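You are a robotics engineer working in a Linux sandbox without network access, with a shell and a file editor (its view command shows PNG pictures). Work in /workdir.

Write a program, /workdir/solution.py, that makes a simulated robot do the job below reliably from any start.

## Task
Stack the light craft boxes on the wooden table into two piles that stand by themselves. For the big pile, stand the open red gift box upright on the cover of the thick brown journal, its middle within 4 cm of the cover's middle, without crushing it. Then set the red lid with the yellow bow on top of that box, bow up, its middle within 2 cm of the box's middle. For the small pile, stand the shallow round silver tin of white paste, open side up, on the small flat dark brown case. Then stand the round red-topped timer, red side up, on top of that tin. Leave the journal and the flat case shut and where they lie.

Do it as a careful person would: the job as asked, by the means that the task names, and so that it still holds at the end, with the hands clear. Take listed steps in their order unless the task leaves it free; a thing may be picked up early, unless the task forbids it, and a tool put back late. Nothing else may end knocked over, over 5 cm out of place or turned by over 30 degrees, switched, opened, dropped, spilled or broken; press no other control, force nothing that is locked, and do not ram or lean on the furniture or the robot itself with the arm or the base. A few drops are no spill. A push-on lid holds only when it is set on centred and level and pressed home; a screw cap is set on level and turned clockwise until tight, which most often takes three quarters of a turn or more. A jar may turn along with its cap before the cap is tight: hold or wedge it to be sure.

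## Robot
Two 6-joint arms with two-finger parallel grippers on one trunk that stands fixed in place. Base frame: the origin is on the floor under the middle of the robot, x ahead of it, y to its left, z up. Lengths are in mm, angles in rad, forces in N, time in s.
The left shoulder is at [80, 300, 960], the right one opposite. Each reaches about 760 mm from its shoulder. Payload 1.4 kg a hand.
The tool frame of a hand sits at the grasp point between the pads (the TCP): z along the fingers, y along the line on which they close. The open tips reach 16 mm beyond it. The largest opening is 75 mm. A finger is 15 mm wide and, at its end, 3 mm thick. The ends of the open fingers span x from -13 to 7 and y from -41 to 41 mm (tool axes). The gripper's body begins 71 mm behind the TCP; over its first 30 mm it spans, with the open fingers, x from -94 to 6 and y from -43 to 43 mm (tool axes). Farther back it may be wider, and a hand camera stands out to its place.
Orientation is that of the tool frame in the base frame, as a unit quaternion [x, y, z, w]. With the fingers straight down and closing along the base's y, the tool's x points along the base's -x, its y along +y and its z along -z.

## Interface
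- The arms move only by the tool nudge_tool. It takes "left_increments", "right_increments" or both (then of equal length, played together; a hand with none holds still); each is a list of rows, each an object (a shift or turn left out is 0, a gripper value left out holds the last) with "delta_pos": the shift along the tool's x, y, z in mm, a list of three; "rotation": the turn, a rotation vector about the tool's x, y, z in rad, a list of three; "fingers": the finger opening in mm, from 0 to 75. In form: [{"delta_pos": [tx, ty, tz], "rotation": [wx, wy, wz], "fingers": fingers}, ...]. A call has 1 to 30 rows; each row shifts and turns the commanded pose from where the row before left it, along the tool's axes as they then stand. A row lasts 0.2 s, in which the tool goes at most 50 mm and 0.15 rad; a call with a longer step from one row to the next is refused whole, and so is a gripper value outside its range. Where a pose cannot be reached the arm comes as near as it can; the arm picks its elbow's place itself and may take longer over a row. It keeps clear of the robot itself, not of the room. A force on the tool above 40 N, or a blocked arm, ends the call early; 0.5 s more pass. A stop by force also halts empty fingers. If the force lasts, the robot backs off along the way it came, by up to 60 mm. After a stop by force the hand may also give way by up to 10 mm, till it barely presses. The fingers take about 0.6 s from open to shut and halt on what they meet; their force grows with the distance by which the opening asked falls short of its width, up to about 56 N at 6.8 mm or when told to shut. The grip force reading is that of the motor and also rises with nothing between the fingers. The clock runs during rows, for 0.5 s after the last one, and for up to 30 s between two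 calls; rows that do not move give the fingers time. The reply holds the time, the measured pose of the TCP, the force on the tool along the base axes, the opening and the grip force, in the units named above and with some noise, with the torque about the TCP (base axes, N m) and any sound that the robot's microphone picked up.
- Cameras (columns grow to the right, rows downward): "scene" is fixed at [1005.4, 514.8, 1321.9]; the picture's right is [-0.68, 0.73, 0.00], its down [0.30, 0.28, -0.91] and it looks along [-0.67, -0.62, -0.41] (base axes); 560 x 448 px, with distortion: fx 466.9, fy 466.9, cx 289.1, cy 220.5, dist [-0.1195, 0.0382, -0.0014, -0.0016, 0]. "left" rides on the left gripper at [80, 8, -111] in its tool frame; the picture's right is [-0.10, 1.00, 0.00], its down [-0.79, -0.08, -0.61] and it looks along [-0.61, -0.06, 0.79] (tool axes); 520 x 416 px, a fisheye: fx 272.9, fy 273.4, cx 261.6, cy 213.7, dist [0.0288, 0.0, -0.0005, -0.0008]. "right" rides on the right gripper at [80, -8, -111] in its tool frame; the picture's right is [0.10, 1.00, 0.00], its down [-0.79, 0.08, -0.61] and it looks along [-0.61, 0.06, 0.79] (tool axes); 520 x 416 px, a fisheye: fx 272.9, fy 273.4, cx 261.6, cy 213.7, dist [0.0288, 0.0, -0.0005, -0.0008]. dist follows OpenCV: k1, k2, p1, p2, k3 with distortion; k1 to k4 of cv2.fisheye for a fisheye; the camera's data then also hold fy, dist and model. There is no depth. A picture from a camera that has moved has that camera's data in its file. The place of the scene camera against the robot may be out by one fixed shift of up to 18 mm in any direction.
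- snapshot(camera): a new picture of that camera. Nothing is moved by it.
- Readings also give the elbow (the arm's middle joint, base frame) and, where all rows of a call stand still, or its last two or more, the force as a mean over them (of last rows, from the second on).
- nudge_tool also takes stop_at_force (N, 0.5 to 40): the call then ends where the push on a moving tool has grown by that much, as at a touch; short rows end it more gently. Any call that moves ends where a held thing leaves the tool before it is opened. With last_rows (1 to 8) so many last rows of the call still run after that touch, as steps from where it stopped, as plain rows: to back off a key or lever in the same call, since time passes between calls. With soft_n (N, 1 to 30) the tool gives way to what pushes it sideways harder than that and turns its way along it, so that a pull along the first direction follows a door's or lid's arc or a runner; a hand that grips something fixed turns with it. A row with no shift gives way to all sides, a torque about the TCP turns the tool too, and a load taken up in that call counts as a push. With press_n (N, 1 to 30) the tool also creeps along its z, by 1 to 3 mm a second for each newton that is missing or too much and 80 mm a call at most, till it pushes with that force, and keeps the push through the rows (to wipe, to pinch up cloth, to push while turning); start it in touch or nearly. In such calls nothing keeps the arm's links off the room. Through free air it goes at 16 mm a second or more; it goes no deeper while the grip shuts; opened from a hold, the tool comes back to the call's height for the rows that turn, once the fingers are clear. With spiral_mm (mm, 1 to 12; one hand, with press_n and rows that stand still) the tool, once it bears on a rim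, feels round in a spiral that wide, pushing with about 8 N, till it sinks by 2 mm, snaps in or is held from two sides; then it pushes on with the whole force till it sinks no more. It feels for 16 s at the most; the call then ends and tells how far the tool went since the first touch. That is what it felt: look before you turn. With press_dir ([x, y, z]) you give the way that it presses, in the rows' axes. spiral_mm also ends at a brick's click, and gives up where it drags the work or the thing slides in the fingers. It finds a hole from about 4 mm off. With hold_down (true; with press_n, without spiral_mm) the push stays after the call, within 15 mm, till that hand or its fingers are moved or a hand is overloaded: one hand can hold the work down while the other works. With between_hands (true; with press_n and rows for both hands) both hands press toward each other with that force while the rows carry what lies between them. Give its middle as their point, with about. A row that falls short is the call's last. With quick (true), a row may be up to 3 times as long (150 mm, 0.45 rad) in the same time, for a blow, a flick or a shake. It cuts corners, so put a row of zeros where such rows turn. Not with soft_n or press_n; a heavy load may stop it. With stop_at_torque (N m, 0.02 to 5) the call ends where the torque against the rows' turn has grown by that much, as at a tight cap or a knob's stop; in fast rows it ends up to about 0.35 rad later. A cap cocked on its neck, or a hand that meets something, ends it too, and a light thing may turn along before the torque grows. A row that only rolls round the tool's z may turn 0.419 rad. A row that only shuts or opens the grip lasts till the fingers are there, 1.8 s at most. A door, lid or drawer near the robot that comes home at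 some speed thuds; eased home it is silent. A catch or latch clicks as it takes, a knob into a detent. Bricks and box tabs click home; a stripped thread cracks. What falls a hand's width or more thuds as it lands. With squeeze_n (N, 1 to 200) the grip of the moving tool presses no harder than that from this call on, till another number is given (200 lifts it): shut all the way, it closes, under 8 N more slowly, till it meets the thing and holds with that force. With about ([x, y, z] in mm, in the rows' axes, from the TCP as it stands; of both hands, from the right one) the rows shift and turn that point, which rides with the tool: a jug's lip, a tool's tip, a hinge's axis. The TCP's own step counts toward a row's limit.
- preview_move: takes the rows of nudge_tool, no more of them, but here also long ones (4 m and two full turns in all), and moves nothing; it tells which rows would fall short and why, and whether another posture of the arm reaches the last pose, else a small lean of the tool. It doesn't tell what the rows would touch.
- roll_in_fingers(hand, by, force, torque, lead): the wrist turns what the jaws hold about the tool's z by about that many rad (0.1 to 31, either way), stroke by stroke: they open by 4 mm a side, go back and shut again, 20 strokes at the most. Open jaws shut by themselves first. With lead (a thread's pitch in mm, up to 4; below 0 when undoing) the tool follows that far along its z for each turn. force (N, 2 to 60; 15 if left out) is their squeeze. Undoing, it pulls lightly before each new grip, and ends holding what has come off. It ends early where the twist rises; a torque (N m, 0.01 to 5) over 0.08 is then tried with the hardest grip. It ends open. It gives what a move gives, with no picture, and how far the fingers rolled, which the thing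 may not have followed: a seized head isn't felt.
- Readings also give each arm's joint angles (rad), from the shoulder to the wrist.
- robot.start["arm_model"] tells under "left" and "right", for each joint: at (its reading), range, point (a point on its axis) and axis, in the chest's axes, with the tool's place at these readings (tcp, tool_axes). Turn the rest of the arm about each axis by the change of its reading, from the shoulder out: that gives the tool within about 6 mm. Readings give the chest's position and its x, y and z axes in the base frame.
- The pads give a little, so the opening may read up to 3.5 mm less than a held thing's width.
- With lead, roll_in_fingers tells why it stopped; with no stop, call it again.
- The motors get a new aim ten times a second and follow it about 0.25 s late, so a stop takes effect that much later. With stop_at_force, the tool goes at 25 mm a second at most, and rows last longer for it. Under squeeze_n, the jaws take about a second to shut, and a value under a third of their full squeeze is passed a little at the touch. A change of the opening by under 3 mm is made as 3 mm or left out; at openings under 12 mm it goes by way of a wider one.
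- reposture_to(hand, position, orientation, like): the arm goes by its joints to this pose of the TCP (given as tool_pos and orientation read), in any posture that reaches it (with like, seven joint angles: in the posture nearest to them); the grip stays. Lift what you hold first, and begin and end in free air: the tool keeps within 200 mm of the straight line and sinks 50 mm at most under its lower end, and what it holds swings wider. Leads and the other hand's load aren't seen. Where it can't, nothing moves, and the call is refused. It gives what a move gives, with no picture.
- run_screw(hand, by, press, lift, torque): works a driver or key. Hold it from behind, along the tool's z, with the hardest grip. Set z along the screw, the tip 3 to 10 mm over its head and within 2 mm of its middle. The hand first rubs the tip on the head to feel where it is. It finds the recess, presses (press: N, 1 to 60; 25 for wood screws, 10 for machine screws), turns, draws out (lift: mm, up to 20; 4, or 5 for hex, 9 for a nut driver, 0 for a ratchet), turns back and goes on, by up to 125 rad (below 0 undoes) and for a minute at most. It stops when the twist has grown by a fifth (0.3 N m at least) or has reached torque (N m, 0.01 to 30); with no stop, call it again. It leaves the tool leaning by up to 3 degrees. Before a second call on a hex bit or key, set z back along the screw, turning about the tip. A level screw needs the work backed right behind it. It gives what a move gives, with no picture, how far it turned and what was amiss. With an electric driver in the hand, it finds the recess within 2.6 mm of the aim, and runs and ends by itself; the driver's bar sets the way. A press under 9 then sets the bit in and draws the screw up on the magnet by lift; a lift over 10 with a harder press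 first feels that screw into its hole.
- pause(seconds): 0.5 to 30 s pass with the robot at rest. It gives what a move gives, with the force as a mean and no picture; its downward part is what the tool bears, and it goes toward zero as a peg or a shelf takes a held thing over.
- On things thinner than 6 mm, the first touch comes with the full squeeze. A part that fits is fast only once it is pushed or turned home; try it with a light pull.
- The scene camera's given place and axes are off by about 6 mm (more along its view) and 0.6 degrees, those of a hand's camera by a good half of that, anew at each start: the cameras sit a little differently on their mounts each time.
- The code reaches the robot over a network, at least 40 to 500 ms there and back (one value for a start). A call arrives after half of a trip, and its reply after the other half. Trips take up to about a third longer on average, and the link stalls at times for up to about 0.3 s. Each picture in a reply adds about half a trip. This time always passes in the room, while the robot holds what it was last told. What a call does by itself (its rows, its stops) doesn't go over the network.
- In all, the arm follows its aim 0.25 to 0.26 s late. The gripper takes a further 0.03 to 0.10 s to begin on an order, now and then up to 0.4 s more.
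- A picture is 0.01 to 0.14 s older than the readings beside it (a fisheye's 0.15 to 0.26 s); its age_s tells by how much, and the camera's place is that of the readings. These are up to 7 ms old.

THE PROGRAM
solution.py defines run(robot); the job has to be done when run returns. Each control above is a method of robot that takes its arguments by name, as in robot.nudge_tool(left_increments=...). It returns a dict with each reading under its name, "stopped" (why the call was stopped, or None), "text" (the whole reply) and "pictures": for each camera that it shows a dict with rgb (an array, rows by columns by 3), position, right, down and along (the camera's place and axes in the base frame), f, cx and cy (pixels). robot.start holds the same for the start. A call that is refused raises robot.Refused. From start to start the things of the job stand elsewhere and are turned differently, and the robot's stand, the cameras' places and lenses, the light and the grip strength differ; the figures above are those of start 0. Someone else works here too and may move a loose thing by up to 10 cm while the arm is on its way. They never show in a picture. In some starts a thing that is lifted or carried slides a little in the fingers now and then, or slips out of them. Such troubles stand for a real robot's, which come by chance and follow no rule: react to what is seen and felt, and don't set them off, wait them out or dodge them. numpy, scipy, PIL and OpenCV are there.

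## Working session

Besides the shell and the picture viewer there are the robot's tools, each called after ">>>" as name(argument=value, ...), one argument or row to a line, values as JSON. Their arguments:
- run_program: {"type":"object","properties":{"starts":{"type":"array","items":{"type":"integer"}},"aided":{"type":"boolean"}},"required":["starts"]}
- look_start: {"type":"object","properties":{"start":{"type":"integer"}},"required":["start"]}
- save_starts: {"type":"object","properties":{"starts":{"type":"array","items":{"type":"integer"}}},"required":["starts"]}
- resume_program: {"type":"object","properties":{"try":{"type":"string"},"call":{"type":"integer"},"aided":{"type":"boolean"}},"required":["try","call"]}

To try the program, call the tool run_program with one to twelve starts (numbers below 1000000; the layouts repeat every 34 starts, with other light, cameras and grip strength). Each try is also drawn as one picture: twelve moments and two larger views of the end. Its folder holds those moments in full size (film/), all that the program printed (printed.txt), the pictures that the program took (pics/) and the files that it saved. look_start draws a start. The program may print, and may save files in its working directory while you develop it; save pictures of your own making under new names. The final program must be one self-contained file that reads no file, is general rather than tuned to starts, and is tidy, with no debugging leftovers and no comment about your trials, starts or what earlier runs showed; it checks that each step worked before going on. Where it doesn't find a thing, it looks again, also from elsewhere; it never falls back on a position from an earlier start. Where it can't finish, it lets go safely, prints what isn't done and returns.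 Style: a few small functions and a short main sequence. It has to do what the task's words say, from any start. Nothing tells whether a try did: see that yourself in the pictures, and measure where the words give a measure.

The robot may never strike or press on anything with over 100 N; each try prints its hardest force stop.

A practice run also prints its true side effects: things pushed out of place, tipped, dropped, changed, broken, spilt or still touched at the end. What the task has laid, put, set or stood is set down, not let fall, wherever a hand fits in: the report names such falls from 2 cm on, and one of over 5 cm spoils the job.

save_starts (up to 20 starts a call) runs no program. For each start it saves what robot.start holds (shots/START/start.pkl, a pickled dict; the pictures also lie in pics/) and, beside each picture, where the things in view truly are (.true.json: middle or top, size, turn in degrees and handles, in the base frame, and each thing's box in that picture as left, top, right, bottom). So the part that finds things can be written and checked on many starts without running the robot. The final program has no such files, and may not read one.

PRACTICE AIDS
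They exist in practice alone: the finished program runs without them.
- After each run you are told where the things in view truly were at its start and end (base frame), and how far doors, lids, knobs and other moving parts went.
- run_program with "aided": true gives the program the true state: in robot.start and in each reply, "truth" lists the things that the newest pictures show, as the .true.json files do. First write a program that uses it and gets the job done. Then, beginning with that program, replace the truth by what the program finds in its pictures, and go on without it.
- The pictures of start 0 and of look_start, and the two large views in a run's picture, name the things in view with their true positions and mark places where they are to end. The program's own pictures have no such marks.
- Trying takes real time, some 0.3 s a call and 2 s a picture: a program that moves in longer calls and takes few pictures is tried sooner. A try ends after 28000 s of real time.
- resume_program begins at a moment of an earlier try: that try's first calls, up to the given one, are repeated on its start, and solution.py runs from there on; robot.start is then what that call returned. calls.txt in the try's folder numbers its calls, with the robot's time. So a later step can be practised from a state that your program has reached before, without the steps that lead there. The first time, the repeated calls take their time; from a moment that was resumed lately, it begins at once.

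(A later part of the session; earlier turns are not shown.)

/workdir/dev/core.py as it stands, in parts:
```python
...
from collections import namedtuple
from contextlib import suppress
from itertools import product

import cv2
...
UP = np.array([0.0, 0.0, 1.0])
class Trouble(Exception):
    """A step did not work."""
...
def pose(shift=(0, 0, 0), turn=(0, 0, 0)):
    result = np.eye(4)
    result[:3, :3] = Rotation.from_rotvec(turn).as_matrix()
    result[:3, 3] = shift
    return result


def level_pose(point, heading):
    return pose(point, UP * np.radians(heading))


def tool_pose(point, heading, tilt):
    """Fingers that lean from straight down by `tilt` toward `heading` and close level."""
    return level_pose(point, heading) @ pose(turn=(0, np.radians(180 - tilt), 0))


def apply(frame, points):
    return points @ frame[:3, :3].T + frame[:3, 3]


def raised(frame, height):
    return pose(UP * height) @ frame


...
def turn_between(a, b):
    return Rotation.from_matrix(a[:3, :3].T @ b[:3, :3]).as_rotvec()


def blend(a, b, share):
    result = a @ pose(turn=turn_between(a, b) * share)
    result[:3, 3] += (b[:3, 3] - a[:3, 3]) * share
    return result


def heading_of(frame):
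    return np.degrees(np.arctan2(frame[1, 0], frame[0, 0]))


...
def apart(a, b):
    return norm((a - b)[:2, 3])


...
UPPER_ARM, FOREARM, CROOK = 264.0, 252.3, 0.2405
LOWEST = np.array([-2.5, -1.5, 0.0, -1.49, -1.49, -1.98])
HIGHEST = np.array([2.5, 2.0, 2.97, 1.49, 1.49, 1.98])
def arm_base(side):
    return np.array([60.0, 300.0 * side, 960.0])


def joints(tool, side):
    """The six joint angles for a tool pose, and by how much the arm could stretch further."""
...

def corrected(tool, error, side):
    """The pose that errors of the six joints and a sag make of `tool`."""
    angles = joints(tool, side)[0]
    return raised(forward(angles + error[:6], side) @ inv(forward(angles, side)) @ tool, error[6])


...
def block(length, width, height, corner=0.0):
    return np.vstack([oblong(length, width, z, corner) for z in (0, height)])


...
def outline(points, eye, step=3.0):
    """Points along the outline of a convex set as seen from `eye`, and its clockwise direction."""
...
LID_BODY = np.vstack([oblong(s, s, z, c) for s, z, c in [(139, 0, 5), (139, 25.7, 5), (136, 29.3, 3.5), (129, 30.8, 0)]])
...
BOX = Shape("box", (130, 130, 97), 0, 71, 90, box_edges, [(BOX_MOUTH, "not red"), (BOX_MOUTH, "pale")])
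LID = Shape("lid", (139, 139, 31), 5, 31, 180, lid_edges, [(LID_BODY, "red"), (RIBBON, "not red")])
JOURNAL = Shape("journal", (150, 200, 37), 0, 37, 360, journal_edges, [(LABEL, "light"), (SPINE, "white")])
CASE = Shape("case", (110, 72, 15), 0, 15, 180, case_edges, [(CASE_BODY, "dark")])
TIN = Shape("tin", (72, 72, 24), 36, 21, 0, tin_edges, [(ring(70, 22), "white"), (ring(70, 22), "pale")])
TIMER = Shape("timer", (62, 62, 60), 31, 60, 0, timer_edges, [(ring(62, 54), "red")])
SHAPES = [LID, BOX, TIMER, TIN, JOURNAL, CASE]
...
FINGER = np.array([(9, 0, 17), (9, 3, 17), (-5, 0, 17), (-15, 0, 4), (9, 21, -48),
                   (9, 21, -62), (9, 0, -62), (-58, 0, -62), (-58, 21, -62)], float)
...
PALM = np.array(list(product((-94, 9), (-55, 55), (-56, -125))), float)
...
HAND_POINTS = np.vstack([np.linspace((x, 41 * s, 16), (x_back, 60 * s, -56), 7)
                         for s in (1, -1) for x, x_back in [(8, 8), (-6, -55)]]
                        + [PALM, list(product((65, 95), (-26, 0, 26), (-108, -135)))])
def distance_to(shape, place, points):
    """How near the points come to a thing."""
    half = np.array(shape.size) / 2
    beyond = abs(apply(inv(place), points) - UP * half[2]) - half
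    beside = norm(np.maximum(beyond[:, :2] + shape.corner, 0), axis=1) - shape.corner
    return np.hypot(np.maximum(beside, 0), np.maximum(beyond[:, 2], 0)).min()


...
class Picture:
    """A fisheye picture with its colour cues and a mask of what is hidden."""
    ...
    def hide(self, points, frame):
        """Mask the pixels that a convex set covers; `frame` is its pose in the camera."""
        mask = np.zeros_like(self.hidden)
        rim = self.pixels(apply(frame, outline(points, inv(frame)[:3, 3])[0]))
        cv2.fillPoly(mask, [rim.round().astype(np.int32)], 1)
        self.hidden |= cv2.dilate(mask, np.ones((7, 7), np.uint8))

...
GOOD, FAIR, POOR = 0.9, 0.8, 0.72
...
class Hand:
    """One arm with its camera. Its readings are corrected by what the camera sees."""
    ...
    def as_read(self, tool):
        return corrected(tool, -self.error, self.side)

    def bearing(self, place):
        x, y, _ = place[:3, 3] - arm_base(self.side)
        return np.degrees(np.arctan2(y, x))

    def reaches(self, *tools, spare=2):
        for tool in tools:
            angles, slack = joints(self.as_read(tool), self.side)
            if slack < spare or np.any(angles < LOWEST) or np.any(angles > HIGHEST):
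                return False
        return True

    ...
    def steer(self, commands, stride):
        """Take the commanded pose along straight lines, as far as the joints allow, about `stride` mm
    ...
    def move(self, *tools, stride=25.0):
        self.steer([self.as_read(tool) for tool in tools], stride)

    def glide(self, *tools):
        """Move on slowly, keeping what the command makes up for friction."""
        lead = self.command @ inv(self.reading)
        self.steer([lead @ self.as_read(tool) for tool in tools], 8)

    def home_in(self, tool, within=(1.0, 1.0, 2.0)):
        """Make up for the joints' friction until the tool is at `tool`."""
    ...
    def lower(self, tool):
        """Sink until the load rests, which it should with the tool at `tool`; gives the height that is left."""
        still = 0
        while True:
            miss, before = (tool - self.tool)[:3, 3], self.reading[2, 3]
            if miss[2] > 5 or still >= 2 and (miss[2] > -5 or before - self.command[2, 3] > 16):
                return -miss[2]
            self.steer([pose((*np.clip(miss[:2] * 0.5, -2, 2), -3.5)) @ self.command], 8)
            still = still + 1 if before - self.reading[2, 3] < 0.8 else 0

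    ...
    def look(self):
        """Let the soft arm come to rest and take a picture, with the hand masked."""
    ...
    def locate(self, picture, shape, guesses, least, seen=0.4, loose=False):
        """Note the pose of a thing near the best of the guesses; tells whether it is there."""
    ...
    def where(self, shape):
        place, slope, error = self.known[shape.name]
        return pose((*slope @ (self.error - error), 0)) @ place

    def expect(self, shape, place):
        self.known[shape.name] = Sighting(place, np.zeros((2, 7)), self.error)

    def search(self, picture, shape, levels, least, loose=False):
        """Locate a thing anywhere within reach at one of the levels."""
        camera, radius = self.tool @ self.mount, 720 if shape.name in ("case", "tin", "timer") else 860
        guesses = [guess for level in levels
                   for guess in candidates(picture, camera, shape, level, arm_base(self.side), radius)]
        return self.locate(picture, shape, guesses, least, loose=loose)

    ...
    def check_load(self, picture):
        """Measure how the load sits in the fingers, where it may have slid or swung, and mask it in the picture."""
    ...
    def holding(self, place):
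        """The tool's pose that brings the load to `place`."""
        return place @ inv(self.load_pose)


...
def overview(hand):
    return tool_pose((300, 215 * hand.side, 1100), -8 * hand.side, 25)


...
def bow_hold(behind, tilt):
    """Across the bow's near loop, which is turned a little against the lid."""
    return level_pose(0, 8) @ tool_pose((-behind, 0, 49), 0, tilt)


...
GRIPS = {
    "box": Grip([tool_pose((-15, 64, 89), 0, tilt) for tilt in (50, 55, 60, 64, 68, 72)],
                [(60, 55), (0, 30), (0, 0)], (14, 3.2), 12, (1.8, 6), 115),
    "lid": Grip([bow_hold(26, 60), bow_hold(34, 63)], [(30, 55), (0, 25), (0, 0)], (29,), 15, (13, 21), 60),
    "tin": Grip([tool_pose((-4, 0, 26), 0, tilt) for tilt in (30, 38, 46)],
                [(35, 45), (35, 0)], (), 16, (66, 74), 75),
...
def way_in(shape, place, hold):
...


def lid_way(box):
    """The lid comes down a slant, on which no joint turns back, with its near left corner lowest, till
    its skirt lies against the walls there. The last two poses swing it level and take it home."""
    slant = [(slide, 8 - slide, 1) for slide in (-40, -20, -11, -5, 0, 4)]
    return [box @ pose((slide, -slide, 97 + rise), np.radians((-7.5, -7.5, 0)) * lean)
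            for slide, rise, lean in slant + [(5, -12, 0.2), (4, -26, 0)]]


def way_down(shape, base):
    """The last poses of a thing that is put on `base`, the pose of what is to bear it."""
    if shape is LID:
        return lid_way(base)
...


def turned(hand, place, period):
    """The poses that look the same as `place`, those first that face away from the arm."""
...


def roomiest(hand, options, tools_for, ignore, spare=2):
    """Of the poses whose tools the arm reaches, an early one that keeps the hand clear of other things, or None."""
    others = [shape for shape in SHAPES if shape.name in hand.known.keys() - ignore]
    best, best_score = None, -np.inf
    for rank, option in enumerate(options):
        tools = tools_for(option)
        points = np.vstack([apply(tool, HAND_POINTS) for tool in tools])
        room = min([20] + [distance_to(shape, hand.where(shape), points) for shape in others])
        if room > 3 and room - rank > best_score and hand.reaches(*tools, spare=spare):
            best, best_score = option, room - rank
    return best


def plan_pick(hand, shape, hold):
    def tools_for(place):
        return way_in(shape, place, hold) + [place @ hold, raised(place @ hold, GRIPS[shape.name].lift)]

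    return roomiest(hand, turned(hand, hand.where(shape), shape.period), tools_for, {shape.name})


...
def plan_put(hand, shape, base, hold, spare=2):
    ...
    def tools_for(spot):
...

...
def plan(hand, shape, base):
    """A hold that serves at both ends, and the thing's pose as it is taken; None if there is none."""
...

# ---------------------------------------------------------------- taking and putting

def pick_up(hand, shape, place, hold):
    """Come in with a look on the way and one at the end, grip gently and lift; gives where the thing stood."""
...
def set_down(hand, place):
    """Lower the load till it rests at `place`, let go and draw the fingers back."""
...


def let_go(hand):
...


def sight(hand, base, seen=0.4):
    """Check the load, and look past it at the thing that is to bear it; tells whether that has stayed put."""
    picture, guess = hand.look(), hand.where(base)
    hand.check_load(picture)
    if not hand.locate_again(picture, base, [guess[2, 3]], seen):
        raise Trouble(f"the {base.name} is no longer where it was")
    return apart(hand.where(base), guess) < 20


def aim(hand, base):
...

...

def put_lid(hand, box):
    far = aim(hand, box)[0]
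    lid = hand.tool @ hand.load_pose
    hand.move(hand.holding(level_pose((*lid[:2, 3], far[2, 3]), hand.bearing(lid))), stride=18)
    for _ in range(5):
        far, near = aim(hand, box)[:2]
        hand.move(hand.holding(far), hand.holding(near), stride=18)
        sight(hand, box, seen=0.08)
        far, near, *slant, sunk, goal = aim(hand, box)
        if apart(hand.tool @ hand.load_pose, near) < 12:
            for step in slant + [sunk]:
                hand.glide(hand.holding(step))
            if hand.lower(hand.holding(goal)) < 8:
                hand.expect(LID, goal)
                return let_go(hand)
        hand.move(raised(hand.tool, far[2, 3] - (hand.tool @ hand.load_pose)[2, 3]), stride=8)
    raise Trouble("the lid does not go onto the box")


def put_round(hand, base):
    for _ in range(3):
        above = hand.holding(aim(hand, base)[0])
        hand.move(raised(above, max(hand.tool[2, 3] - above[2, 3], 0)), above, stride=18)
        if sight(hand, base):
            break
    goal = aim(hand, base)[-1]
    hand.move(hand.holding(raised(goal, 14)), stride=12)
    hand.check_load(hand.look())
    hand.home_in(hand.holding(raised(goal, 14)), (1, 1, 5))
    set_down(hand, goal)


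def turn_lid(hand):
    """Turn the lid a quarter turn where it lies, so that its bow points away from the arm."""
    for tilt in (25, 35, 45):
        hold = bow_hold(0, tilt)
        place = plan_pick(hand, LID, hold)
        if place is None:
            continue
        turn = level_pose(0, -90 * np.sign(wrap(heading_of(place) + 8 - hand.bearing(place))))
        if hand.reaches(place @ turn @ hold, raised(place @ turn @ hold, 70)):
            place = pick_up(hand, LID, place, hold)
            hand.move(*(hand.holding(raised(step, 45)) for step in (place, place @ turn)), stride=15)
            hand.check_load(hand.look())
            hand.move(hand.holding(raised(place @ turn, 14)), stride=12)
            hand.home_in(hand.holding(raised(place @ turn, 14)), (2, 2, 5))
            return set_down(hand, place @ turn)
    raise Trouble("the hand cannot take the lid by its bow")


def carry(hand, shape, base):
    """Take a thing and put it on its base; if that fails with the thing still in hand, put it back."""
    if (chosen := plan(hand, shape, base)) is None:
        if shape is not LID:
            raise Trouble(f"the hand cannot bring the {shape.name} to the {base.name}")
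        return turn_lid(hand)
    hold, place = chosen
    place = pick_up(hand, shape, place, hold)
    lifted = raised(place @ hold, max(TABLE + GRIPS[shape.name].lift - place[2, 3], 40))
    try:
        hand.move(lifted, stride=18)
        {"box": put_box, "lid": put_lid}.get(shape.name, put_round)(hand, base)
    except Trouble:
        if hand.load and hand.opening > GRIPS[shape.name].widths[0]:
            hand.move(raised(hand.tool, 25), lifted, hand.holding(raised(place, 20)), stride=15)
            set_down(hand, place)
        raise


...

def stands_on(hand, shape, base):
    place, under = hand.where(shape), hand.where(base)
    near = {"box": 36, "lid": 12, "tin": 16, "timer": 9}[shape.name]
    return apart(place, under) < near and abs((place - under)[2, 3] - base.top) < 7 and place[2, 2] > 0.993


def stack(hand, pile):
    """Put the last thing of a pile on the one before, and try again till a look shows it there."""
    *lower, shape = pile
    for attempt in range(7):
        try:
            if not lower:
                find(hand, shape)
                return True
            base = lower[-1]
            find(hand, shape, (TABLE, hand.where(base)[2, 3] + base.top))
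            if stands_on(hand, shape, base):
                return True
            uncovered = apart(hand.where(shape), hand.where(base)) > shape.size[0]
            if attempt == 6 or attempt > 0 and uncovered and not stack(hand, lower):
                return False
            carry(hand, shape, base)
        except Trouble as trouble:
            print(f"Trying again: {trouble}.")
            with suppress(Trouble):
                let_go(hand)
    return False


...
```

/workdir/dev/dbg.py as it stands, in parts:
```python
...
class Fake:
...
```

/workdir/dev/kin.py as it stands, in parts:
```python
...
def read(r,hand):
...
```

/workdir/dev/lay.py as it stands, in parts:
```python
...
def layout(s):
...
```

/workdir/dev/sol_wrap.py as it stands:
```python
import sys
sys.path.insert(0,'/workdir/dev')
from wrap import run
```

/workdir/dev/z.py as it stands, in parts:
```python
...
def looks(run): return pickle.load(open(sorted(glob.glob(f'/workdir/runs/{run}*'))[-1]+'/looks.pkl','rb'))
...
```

View /workdir/runs/032_start67/v12_sight.jpg

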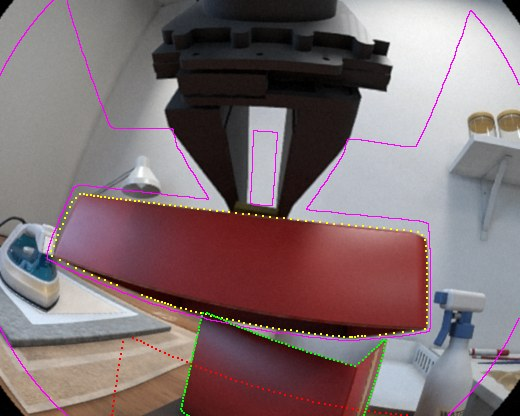

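```bash
cd /workdir/dev; cat > t16.py <<'E'
import pickle,sys,numpy as np,types
from core import *
np.set_printoptions(precision=1,suppress=True,linewidth=170)
L=pickle.load(open('/workdir/runs/032_start67/looks.pkl','rb'))
H=Hand.__new__(Hand); H.name='right'; H.side=-1; H.known={}
S={s.name:s for s in SHAPES}
for l in L:
    if l['n'] in (12,13,14,15,17):
        H.reply=l['reply']; H.error=l['error']; H.doubt=l['doubt']; H.mount=l['mount']; H.load=S.get(l['load']); H.load_pose=l['load_pose']
        p=Picture(l['data']); p.hide(PALM,inv(H.mount))
        for side in (1,-1): p.hide((FINGER+(0,H.opening/2,0))*(1,side,1),inv(H.mount))
        if H.load: H.check_load(p)
        name,g,loose,o=l['fits'][-1]
        print(l['n'],H.locate(p,S[name],g,POOR,0.08),name,H.where(S[name])[:3,3],H.where(S[name])[2,2],'box',H.where(BOX)[:3,3], stands_on(H,LID,BOX) if 'lid' in H.known else '')
E
python t16.py; cat ../runs/032_start67/printed.txt; cd ..; cat > solution.py <<'E'
import sys,pickle,re
sys.path.insert(0,'/workdir/dev')
from core import *
def run(robot):
    out=[]
    H=Hand(robot,'right')
    H.move(overview(H))
    def rows(tools):
        c=H.command; R=[]
        for t in tools:
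            R.append({"delta_pos":(inv(c)@t)[:3,3].tolist(),"rotation":turn_between(c,t).tolist()}); c=t
        return R
    for tilt in (30,60):
      for head in (-20,10,40):
        for y in (-160,-60,40):
          for z in (850,930):
            tools=[tool_pose((x,y,z),head,tilt) for x in [420]+list(range(400,150,-10))]
            r=robot.preview_move(right_increments=rows(tools))
            out.append((tilt,head,y,z,tools,r['text']))
    pickle.dump(out,open('body.pkl','wb'))
    print(out[20][-1][:700]); print(r.keys())
E
```

```text
12 True box [ 784.6 -164.2  837. ] 0.9999998367437692 box [ 784.6 -164.2  837. ] 
13 True box [ 784.2 -165.8  837. ] 0.9999998490084991 box [ 784.2 -165.8  837. ] 
14 True lid [ 788.  -169.7  908. ] 0.9999998691755071 box [ 798.  -161.1  837. ] False
15 True lid [ 788.5 -169.   908. ] 0.9999998579957816 box [ 801.1 -159.9  837. ] False
17 True lid [ 788.5 -169.3  908. ] 0.9999997985463408 box [ 797.6 -161.8  837. ] True
Trying again: the hand cannot take the lid by its bow.
Trying again: the hand cannot take the lid by its bow.
Trying again: the hand cannot take the lid by its bow.
```

>>> run_program(
  starts=[0],
  aided=true,
)

```text
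start 0: the program ran to its end; ended at 13 s after 37 calls; force stops 0; side effects: none; picture: runs/033_start0/film.png
truly, at the start (base frame, mm): keepsake box middle [468.0, -333.0, 848.0], turned 32.0 degrees; junk journal cover top [665.0, -157.0, 837.0], turned 178.0 degrees; box lid middle [432.0, -123.0, 826.0], turned -96.0 degrees; tin of solid paste middle [428.0, 52.0, 812.0], turned -35.0 degrees; ink pad middle [565.0, 32.0, 807.0], turned 117.0 degrees; kitchen timer middle [469.0, 231.0, 817.0], turned -61.0 degrees; dial middle [469.0, 231.0, 848.0], turned to 0.0 degrees (shut 0.0, open 355.0); ink pad lid middle [565.0, 32.0, 814.0], turned to -0.0 degrees (shut 0.0, open 180.0); wooden clapper middle [498.0, 630.0, 821.0], turned -90.0 degrees
truly, at the end (base frame, mm): keepsake box middle [468.0, -333.0, 848.0], turned 32.0 degrees; junk journal cover top [665.0, -157.0, 837.0], turned 178.0 degrees; box lid middle [432.0, -123.0, 826.0], turned -96.0 degrees; tin of solid paste middle [428.0, 52.0, 812.0], turned -35.0 degrees; ink pad middle [565.0, 32.0, 807.0], turned 117.0 degrees; kitchen timer middle [469.0, 231.0, 817.0], turned -61.0 degrees; dial middle [469.0, 231.0, 848.0], turned to 0.0 degrees (shut 0.0, open 355.0); ink pad lid middle [565.0, 32.0, 814.0], turned to -0.0 degrees (shut 0.0, open 180.0); wooden clapper middle [498.0, 630.0, 821.0], turned -90.0 degrees
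truly, parts that move: dial turns from 0 (shut) to 355 (open) degrees: 0 at the start, 0 to 0 on the way, 0 at the end; ink pad lid turns from 0 (shut) to 180 (open) degrees: -0 at the start, -0 to -0 on the way, -0 at the end
right hand would fall short: row 11, 12, 13, 14, 15, 16, 17, 18, 19, 20, 21, 22, 23, 24, 25, 26 (row 11: the arm would meet the robot's body; short by 10.0 mm and 0.0 rad; no clear posture reaches the last pose from here)
dict_keys(['stopped', 'text', 'every row is in reach', 'truth', 'pictures'])
```

```bash
cd /workdir/dev; cp sol_wrap.py ../solution.py; python - <<'E'
import pickle,re,numpy as np
from core import *
np.set_printoptions(precision=0,suppress=True,linewidth=170)
for tilt,head,y,z,tools,text in pickle.load(open('/workdir/runs/033_start0/body.pkl','rb')):
    m=re.search(r"\(row (\d+): (.*?); short by ([\d.]+)",text)
    if not m: print(tilt,head,y,z,'ok'); continue
    T=tools[int(m[1])-1]; 
    x,_,zz=T[:3,:3].T
    w=T[:3,3]-166.1*zz-44.1*x
    a=joints(T,-1)[0]
    sw=a[0]; out=np.array([np.cos(sw),np.sin(sw),0])
    el=arm_base(-1)+20*out+264*(np.sin(a[1])*out+np.cos(a[1])*UP)
    w0=el+252.3*(np.sin(a[1]+a[2]-CROOK)*out+np.cos(a[1]+a[2]-CROOK)*UP)
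    print(tilt,head,y,z,'x',T[0,3],m[2][-12:],m[3],'wrist',w,'w0',w0,'q',np.degrees(a[[0,1,2,3,4]]))
E
```

```text
30 -20 -160 850 x 180.0 robot's body 10.0 wrist [ 138. -145. 1016.] w0 [ 136. -149. 1090.] q [ 63. -16. 149.  43. -30.]
30 -20 -160 930 ok
30 -20 -60 850 x 180.0 robot's body 10.0 wrist [ 138.  -45. 1016.] w0 [ 139.  -42. 1090.] q [ 73.   7. 128.  46. -30.]
30 -20 -60 930 ok
30 -20 40 850 x 180.0 robot's body 10.0 wrist [ 138.   55. 1016.] w0 [ 139.   61. 1090.] q [ 78.  27. 101.  56. -30.]
30 -20 40 930 ok
30 10 -160 850 x 170.0 robot's body 13.0 wrist [ 126. -168. 1016.] w0 [ 115. -189. 1086.] q [ 64. -28. 157.  32. -24.]
30 10 -160 930 ok
30 10 -60 850 x 170.0 robot's body 12.0 wrist [ 126.  -68. 1016.] w0 [ 121.  -85. 1088.] q [ 74.  -2. 138.  29. -27.]
30 10 -60 930 ok
30 10 40 850 x 170.0 robot's body 12.0 wrist [ 126.   32. 1016.] w0 [ 123.   17. 1088.] q [ 79.  18. 114.  35. -28.]
30 10 40 930 ok
30 40 -160 850 x 190.0 robot's body 13.0 wrist [ 156. -189. 1016.] w0 [ 132. -217. 1080.] q [ 49. -32. 160.  22.  -5.]
30 40 -160 930 x 210.0 robot's body 4.0 wrist [ 176. -189. 1096.] w0 [ 149. -214. 1160.] q [ 44. -34. 142.  42.  -2.]
30 40 -60 850 x 190.0 robot's body 11.0 wrist [ 156.  -89. 1016.] w0 [ 142. -120. 1082.] q [ 66.  -7. 145.  15. -12.]
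30 40 -60 930 ok
30 40 40 850 x 190.0 robot's body 11.0 wrist [ 156.   11. 1016.] w0 [ 146.  -20. 1083.] q [ 73.  13. 123.  18. -16.]
30 40 40 930 ok
60 -20 -160 850 x 310.0 robot's body 10.0 wrist [ 196. -118.  971.] w0 [ 176. -145. 1038.] q [ 53.   1. 151.   2. -56.]
60 -20 -160 930 x 180.0 he shoulder) 10.0 wrist [  66. -118. 1051.] w0 [  67.  -83. 1116.] q [ 88.  -7. 136.  80. -55.]
60 -20 -60 850 x 310.0 robot's body 10.0 wrist [196. -18. 971.] w0 [ 190.  -30. 1044.] q [ 64.  20. 125.  26. -60.]
60 -20 -60 930 x 190.0 he shoulder) 8.0 wrist [  76.  -18. 1051.] w0 [  77.   15. 1117.] q [ 87.  14. 113.  80. -56.]
60 -20 40 850 x 310.0 robot's body 10.0 wrist [196.  82. 971.] w0 [ 196.   83. 1045.] q [ 70.  39.  94.  48. -60.]
60 -20 40 930 x 200.0 he shoulder) 6.0 wrist [  86.   82. 1051.] w0 [  88.  114. 1118.] q [ 86.  35.  83.  88. -56.]
60 10 -160 850 x 310.0 robot's body 12.0 wrist [ 190. -181.  971.] w0 [ 145. -222. 1013.] q [ 42. -11. 170. -34. -28.]
60 10 -160 930 ok
60 10 -60 850 x 310.0 robot's body 12.0 wrist [190. -81. 971.] w0 [ 162. -129. 1020.] q [ 59.   6. 151. -26. -41.]
60 10 -60 930 ok
60 10 40 850 x 310.0 robot's body 13.0 wrist [190.  19. 971.] w0 [ 171.  -28. 1026.] q [ 68.  22. 128. -12. -47.]
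60 10 40 930 ok
60 40 -160 850 x 280.0 he shoulder) 8.0 wrist [ 187. -238.  971.] w0 [ 129. -266. 1009.] q [ 26. -24. 177. -33.  12.]
60 40 -160 930 x 220.0 robot's body 6.0 wrist [ 127. -238. 1051.] w0 [  80. -282. 1088.] q [ 43. -68. 165.  23.  -2.]
60 40 -60 850 x 280.0 robot's body 9.0 wrist [ 187. -138.  971.] w0 [ 147. -189. 1009.] q [ 52.  -2. 164. -42. -10.]
60 40 -60 930 ok
60 40 40 850 x 280.0 robot's body 9.0 wrist [187. -38. 971.] w0 [ 159.  -95. 1011.] q [ 64.  14. 145. -36. -21.]
60 40 40 930 ok
```

```bash
cd /workdir; cat > solution.py <<'E'
import sys,pickle,re
sys.path.insert(0,'/workdir/dev')
from core import *
def run(robot):
    out=[]
    for name in ('right','left'):
      H=Hand(robot,name); s=H.side
      H.move(overview(H))
      def probe(tag,cams,head,tilt):
        tools=[tool_pose(c,head,tilt)@pose((-80,0,111)) for c in cams]
        c=H.command; R=[]
        for t in tools:
            R.append({"delta_pos":(inv(c)@t)[:3,3].tolist(),"rotation":turn_between(c,t).tolist()}); c=t
        text=robot.preview_move(**{name+'_increments':R})['text']
        m=re.search(r"\(row (\d+): (.*?); short by ([\d.]+)",text)
        out.append((name,tag,tilt,head,cams[int(m[1])-1] if m else None,m[2][-12:] if m else 'ok'))
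      for tilt in ((38,50,63,72) if name=='right' else (38,)):
        for head in (-20*s,15*s,-50*s):
            probe('x',[(300,50*s,840)]+[(x,50*s,840) for x in range(220,150,-3)],head,tilt)
            probe('z',[(150,50*s,990)]+[(150,50*s,z) for z in range(930,850,-3)],head,tilt)
      if name=='right':
        for y in (-140,-180,-220,-260):
            probe('y',[(300,y,860)]+[(x,y,860) for x in range(220,130,-4)],-10,55)
        for z in (860,870,880,890,900):
            probe('xz',[(300,-50,z)]+[(x,-50,z) for x in range(220,130,-4)],10,63)
    pickle.dump(out,open('body.pkl','wb'))
E
```

```text
(no output)
```

>>> run_program(
  starts=[0],
  aided=true,
)

```text
start 0: the program ran to its end; ended at 16 s after 41 calls; force stops 0; side effects: none; picture: runs/034_start0/film.png
truly, at the start (base frame, mm): keepsake box middle [468.0, -333.0, 848.0], turned 32.0 degrees; junk journal cover top [665.0, -157.0, 837.0], turned 178.0 degrees; box lid middle [432.0, -123.0, 826.0], turned -96.0 degrees; tin of solid paste middle [428.0, 52.0, 812.0], turned -35.0 degrees; ink pad middle [565.0, 32.0, 807.0], turned 117.0 degrees; kitchen timer middle [469.0, 231.0, 817.0], turned -61.0 degrees; dial middle [469.0, 231.0, 848.0], turned to 0.0 degrees (shut 0.0, open 355.0); ink pad lid middle [565.0, 32.0, 814.0], turned to -0.0 degrees (shut 0.0, open 180.0); wooden clapper middle [498.0, 630.0, 821.0], turned -90.0 degrees
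truly, at the end (base frame, mm): keepsake box middle [468.0, -333.0, 848.0], turned 32.0 degrees; junk journal cover top [665.0, -157.0, 837.0], turned 178.0 degrees; box lid middle [432.0, -123.0, 826.0], turned -96.0 degrees; tin of solid paste middle [428.0, 52.0, 812.0], turned -35.0 degrees; ink pad middle [565.0, 32.0, 807.0], turned 117.0 degrees; kitchen timer middle [469.0, 231.0, 817.0], turned -61.0 degrees; dial middle [469.0, 231.0, 848.0], turned to 0.0 degrees (shut 0.0, open 355.0); ink pad lid middle [565.0, 32.0, 814.0], turned to -0.0 degrees (shut 0.0, open 180.0)
truly, parts that move: dial turns from 0 (shut) to 355 (open) degrees: 0 at the start, 0 to 0 on the way, 0 at the end; ink pad lid turns from 0 (shut) to 180 (open) degrees: -0 at the start, -0 to -0 on the way, -0 at the end
```

```bash
cd /workdir; cp dev/sol_wrap.py solution.py; python - <<'E'
import pickle
for o in pickle.load(open('/workdir/runs/034_start0/body.pkl','rb')): print(*o[:1],*o[1:5],o[5][-4:],end=' | ')
E
echo; cat dev/t3.py
```

```text
right x 38 20 (181, -50, 840) body | right z 38 20 (150, -50, 864) body | right x 38 -15 (187, -50, 840) body | right z 38 -15 (150, -50, 864) body | right x 38 50 (175, -50, 840) body | right z 38 50 (150, -50, 864) body | right x 50 20 (181, -50, 840) body | right z 50 20 (150, -50, 867) body | right x 50 -15 (187, -50, 840) body | right z 50 -15 (150, -50, 867) body | right x 50 50 (175, -50, 840) body | right z 50 50 (150, -50, 864) body | right x 63 20 (184, -50, 840) body | right z 63 20 (150, -50, 870) body | right x 63 -15 (187, -50, 840) body | right z 63 -15 (150, -50, 870) body | right x 63 50 (178, -50, 840) body | right z 63 50 (150, -50, 870) body | right x 72 20 (184, -50, 840) body | right z 72 20 (150, -50, 873) body |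 right x 72 -15 (190, -50, 840) body | right z 72 -15 (150, -50, 873) body | right x 72 50 (178, -50, 840) body | right z 72 50 (150, -50, 873) body | right y 55 -10 (184, -140, 860) body | right y 55 -10 (184, -180, 860) body | right y 55 -10 (184, -220, 860) body | right y 55 -10 (184, -260, 860) body | right xz 63 10 (180, -50, 860) body | right xz 63 10 (180, -50, 870) body | right xz 63 10 None ok | right xz 63 10 None ok | right xz 63 10 None ok | left x 38 -20 (181, 50, 840) body | left z 38 -20 (150, 50, 864) body | left x 38 15 (187, 50, 840) body | left z 38 15 (150, 50, 864) body | left x 38 -50 (175, 50, 840) body | left z 38 -50 (150, 50, 864) body | 
from lay import *
import core,time
d=pickle.load(open('../shots/0/start.pkl','rb')); F=Fake(d); R,L=Hand(F,'right'),Hand(F,'left')
SH={s.name:s for s in SHAPES}
for s in range(34):
    P=layout(s); t='%2d'%s
    for H in(R,L):
        H.known={}
        for k in P: H.expect(SH[k],P[k])
    for H,sh,b in((R,BOX,JOURNAL),(R,LID,BOX),(L,TIN,CASE),(L,TIMER,TIN)):
        c=plan(H,sh,b)
        if c is None:
            t+=f' | {sh.name} NONE'; hold=GRIPS[sh.name].holds[-1]
            if sh is LID:
                ok=[tl for tl in(25,35,45) if plan_pick(H,LID,bow_hold(0,tl)) is not None]; H.expect(LID,P['lid']@level_pose(0,90)); t+=f'{ok}{plan(H,sh,b) is not None}'
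        else: hold,pl=c; t+=' | %s t%2.0f h%4.0f'%(sh.name,180-np.degrees(np.arccos(hold[2,2])),wrap(heading_of(pl)-H.bearing(pl)))
        spot=plan_put(H,sh,b,hold)
        if spot is None: t+=' NOPUT'; break
        H.expect(sh,way_down(sh,spot)[-1]); t+='>%3.0f s%2.0f'%(wrap(heading_of(spot)-H.bearing(spot)),min(joints(x@hold,H.side)[1] for x in way_down(sh,spot)))
        if sh is BOX: t+=' back%2.0f'%apart(spot,P['journal'])
    print(t)
```

```bash
cd /workdir/dev; python - <<'E'
p='core.py'
s=open(p).read()
def rep(a,b):
    global s
    assert s.count(a)==1,(s.count(a),a)
    s=s.replace(a,b)
rep("from contextlib import suppress\n","from contextlib import suppress\nfrom copy import copy\n")
rep('''def corrected(tool, error, side):''','''def meets_stand(tool):
    """Tells whether the hand's camera would meet the robot's own stand."""
    x, _, z = apply(tool, np.array([80, 0, -111]))
    return x < 194 and z < 878


def corrected(tool, error, side):''')
rep('''        for tool in tools:
            angles, slack = joints(self.as_read(tool), self.side)
            if slack < spare or np.any(angles < LOWEST) or np.any(angles > HIGHEST):
''','''        for tool in map(self.as_read, tools):
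            angles, slack = joints(tool, self.side)
            if slack < spare or np.any(angles < LOWEST) or np.any(angles > HIGHEST) or meets_stand(tool):
''')
rep('''        """Sink until the load rests, which it should with the tool at `tool`; gives the height that is left."""''',
'''        """Sink until the load rests, as it should with the tool at `tool`, and ease off; gives the height left."""''')
rep('''> 16):
                return -miss[2]''','''> 16):
                self.steer([blend(self.command, self.reading, 0.5)], 8)
                return -miss[2]''')
rep("[(30, 55), (0, 25), (0, 0)], (29,)","[(20, 68), (0, 48), (0, 0)], (29,)")
rep("for slide in (-40, -20, -11, -5, 0, 4)]","for slide in (-62, -20, -11, -5, 0, 4)]")
rep('''        raise Trouble(f"the {base.name} is no longer where it was")
    return apart''','''        raise Trouble(f"the {base.name} is no longer where it was")
    hand.expect(base, hand.where(base))
    return apart''')
old=s[s.index("def put_lid(hand, box):"):s.index("def put_round(hand, base):")]
rep(old,'''def put_lid(hand, box):
    """A lid that has swung down in the fingers would sweep the box away, so it comes in high and is checked."""
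    for _ in range(5):
        high, lid = aim(hand, box)[0], hand.tool @ hand.load_pose
        hand.move(hand.holding(level_pose((*lid[:2, 3], high[2, 3]), hand.bearing(lid))), stride=18)
        hand.move(hand.holding(high), stride=18)
        hand.check_load(hand.look())
        hand.move(*map(hand.holding, aim(hand, box)[:2]), stride=18)
        if not sight(hand, box, seen=0.08) and not stands_on(hand, box, JOURNAL):
            raise Trouble("the box has left the middle of the journal")
        high, near, *slant, goal = aim(hand, box)
        if apart(hand.tool @ hand.load_pose, near) < 12:
            for step in slant:
                hand.glide(hand.holding(step))
            if hand.lower(hand.holding(goal)) < 8:
                hand.expect(LID, goal)
                return let_go(hand)
        hand.move(raised(hand.tool, high[2, 3] - (hand.tool @ hand.load_pose)[2, 3]), stride=8)
    raise Trouble("the lid does not go onto the box")


''')
old=s[s.index("def turn_lid(hand):"):s.index("def carry(hand, shape, base):")]
rep(old,'''def shift_lid(hand):
    """Set the lid down again close by, where a hold on it reaches the box."""
    hold, place, spot = plan_shift(hand)
    place = pick_up(hand, LID, place, hold)
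    hand.move(*(hand.holding(raised(step, 45)) for step in (place, spot)), stride=15)
    hand.check_load(hand.look())
    hand.move(hand.holding(raised(spot, 14)), stride=12)
    hand.home_in(hand.holding(raised(spot, 14)), (2, 2, 5))
    set_down(hand, spot)


''')
rep("return turn_lid(hand)","return shift_lid(hand)")
old=s[s.index("def roomiest("):s.index("def plan_pick(")]
rep(old,'''def room_for(hand, points, ignore):
    """How near the points come to the known things whose names are not in `ignore`, up to 20 mm."""
    others = [shape for shape in SHAPES if shape.name in hand.known.keys() - ignore]
    return min([20] + [distance_to(shape, hand.where(shape), points) for shape in others])


def roomiest(hand, options, tools_for, ignore, spare=2):
    """Of the poses whose tools the arm reaches, an early one that keeps the hand clear of other things, or None."""
    best, best_score = None, -np.inf
    for rank, option in enumerate(options):
        tools = tools_for(option)
        room = room_for(hand, np.vstack([apply(tool, HAND_POINTS) for tool in tools]), ignore)
        if room > 3 and room - rank > best_score and hand.reaches(*tools, spare=spare):
            best, best_score = option, room - rank
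    return best


''')
rep('''# ---------------------------------------------------------------- taking and putting
''','''def plan_shift(hand):
    """A steep hold on the lid, its pose as it is taken, and a free spot from which it can go to the box."""
    trial, rim = copy(hand), outline(LID_BODY, UP * 5000, 10.0)[0] * (1, 1, 0)
    trial.known = dict(hand.known)
    for shift, tilt in product([(0, 0, 0), (30, 0, 0), (20, -40, 0)], (25, 35, 45)):
        hold = bow_hold(0, tilt)
        place = plan_pick(hand, LID, hold)
        for spot in [] if place is None else turned(hand, pose(shift) @ place, 30):
            trial.expect(LID, spot @ pose((-6, 0, 0)))
            if (hand.reaches(spot @ hold, raised(spot @ hold, 70)) and room_for(hand, apply(spot, rim), {"lid"}) > 3
                    and plan(trial, LID, BOX)):
                return hold, place, spot
    raise Trouble("the hand cannot take the lid by its bow")


# ---------------------------------------------------------------- taking and putting
''')
old=s[s.index("def stands_on("):s.index("def stack(")]
rep(old,'')
rep('''def sight(hand, base, seen=0.4):''',old+'''def sight(hand, base, seen=0.4):''')
rep('''            if stands_on(hand, shape, base):
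                return True
''','''            if stands_on(hand, shape, base):
                return apart(hand.where(shape), hand.where(pile[0])) < 40
''')
open(p,'w').write(s)
E
cat lay.py; cat > t17.py <<'E'
from lay import *
import core,time,sys
from collections import Counter
d=pickle.load(open('../shots/0/start.pkl','rb')); F=Fake(d); R,L=Hand(F,'right'),Hand(F,'left')
SH={s.name:s for s in SHAPES}
rng=np.random.default_rng(1); C=Counter(); t0=time.time()
def rim(sh): return outline(block(*sh.size,sh.corner),UP*5000,10.)[0]*(1,1,0)+UP*5
for s in range(34):
  for mover in (None,'box','lid','lid','tin','timer'):
    P=layout(s); edge=min(P[k][0,3]-SH[k].size[0]/2 for k in ('box','lid','tin','timer'))-15
    if mover:
        for _ in range(100):
            a,r=rng.uniform(0,6.28),rng.uniform(40,100); T=pose((r*np.cos(a),r*np.sin(a),0))@P[mover]
            pts=apply(T,rim(SH[mover]))
            others=[k for k in P if k!=mover and not (mover=='lid' and k=='box') and not(mover=='timer' and k=='tin')]
            if pts[:,0].min()>edge and min(distance_to(SH[k],P[k],pts) for k in others)>8: break
        else: continue
    for H in(R,L):
        H.known={}; H.error=rng.normal(size=7)*(0,.01,.015,.025,.025,.035,2)
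        for k in P: H.expect(SH[k],P[k])
    for H,sh,b in((R,BOX,JOURNAL),(R,LID,BOX),(L,TIN,CASE),(L,TIMER,TIN)):
        if sh.name==mover: H.expect(sh,T)
        if mover in ('box','lid') and H is L or mover in('tin','timer') and H is R: continue
        c=plan(H,sh,b); key=(sh.name,sh.name==mover); C[key+('n',)]+=1
        if c is None and sh is LID:
            try: hold,pl,spot=plan_shift(H); H.expect(LID,spot); c=plan(H,sh,b); C[key+('shift',)]+=1; C['moved']+=apart(pl,spot)>5
            except Trouble: pass
        if c is None: C[key+('FAIL',)]+=1; print(s,mover,sh.name,H.where(sh)[:2,3].round(),round(heading_of(H.where(sh))),b.name,H.where(b)[:2,3].round(),'pick',[int(plan_pick(H,sh,h) is not None) for h in GRIPS[sh.name].holds]); break
        spot=plan_put(H,sh,b,c[0])
        for G in (R,L): G.expect(sh,way_down(sh,spot)[-1])
print(sorted(C.items(),key=str),time.time()-t0)
E
timeout 560 python t17.py
```

```text
from dbg import *
import glob
def layout(s):
    o={}
    for f in glob.glob(f'/workdir/shots/{s}/pics/*.true.json'): o.update(truth(json.load(open(f))['things']))
    return o
def rad(p,side): return np.hypot(p[0]-60,p[1]-300*side),np.degrees(np.arctan2(p[1]-300*side,p[0]-60))
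if __name__=='__main__':
  for s in range(34):
    o=layout(s); t='%2d'%s
    for n,side,per,off in(('box',-1,90,0),('lid',-1,180,8),('journal',-1,0,0),('tin',1,0,0),('case',1,0,0),('timer',1,0,0)):
        if n not in o: t+=f' {n} -'; continue
        r,a=rad(o[n][:3,3],side); t+=' | %s r%3d a%3d'%(n,r,a)+(' d%3d'%wrap(heading_of(o[n])+off-a,per) if per else '')
    print(t)
29 lid lid [523. -96.] 96 box [ 704. -146.] pick [0, 0]
[('moved', np.int64(0)), (('box', False, 'n'), 102), (('box', True, 'n'), 34), (('lid', False, 'n'), 68), (('lid', False, 'shift'), 3), (('lid', True, 'FAIL'), 1), (('lid', True, 'n'), 68), (('lid', True, 'shift'), 5), (('timer', False, 'n'), 68), (('timer', True, 'n'), 34), (('tin', False, 'n'), 68), (('tin', True, 'n'), 34)] 16.17682909965515
```

```bash
cd /workdir/dev; python - <<'E'
from lay import *
d=pickle.load(open('../shots/0/start.pkl','rb')); F=Fake(d); H=Hand(F,'right')
SH={s.name:s for s in SHAPES}
P=layout(29)
for k in P: H.expect(SH[k],P[k])
print({k:(P[k][:2,3].round(),round(heading_of(P[k]))) for k in P})
c=plan(H,BOX,JOURNAL); H.expect(BOX,way_down(BOX,plan_put(H,BOX,JOURNAL,c[0]))[-1])
H.expect(LID,level_pose((523,-96,800),96))
for t in (25,35,45):
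    hold=bow_hold(0,t)
    for pl in turned(H,H.where(LID),180):
        tools=way_in(LID,pl,hold)+[raised(pl@hold,60)]
        print(t,round(heading_of(pl)),[H.reaches(x) for x in tools],np.degrees(joints(tools[2],-1)[0]).round(),room_for(H,np.vstack([apply(x,HAND_POINTS) for x in tools]),{'lid'}))
try: print(plan_shift(H)[2])
except Trouble as t: print(t)
E
```

```text
{'box': (array([ 452., -301.]), -110), 'journal': (array([ 709., -145.]), 5), 'lid': (array([ 447., -102.]), 96), 'tin': (array([435.,  40.]), -40), 'case': (array([560.,  26.]), 0), 'timer': (array([535., 179.]), 20)}
25 96 [False, True, True, False] [ 20.  59.  46.  72.  25. -83.] 20
25 -84 [False, False, False, False] [ 27.  75.  14.  97. -24. 104.] 20
35 96 [False, True, True, False] [ 17.  58.  49.  71.  35. -86.] 20
35 -84 [False, False, False, False] [ 30.  77.  14. 101. -33. 110.] 20
45 96 [False, True, True, False] [ 14.  59.  49.  71.  45. -90.] 20
45 -84 [False, False, False, False] [ 33.  78.  14. 106. -42. 116.] 20
the hand cannot take the lid by its bow
```

```bash
cd /workdir/dev; python - <<'E'
from lay import *
d=pickle.load(open('../shots/0/start.pkl','rb')); F=Fake(d); H=Hand(F,'right')
H.expect(LID,level_pose((523,-96,800),96))
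pl=H.where(LID)
for t,b in ((25,0),(25,20),(45,20),(55,0),(55,20),(60,26),(63,34)):
    hold=bow_hold(b,t)
    tools=way_in(LID,pl,hold)+[raised(pl@hold,60)]
    print(t,b,[H.reaches(x) for x in tools],np.degrees(joints(tools[0],-1)[0]).round(),np.degrees(joints(tools[3],-1)[0]).round())
E
```

```text
25 0 [False, True, True, False] [ 18.  63.  22.  93.  25. -85.] [ 20.  64.  22.  91.  25. -83.]
25 20 [False, False, True, False] [ 16.  64.  20.  95.  25. -88.] [ 18.  64.  23.  92.  25. -85.]
45 20 [False, False, True, False] [  9.  67.  20.  98.  45. -97.] [ 12.  63.  29.  90.  45. -93.]
55 0 [False, True, True, False] [  9.  66.  26.  96.  55. -99.] [ 11.  63.  34.  88.  55. -95.]
55 20 [False, False, True, False] [   7.   72.   14.  105.   54. -103.] [  9.  67.  25.  95.  55. -99.]
60 26 [False, False, True, False] [   5.   73.   14.  109.   59. -108.] [   7.   74.   14.  104.   59. -104.]
63 34 [False, False, False, False] [   3.   75.   14.  112.   61. -113.] [   5.   75.   14.  108.   62. -109.]
```

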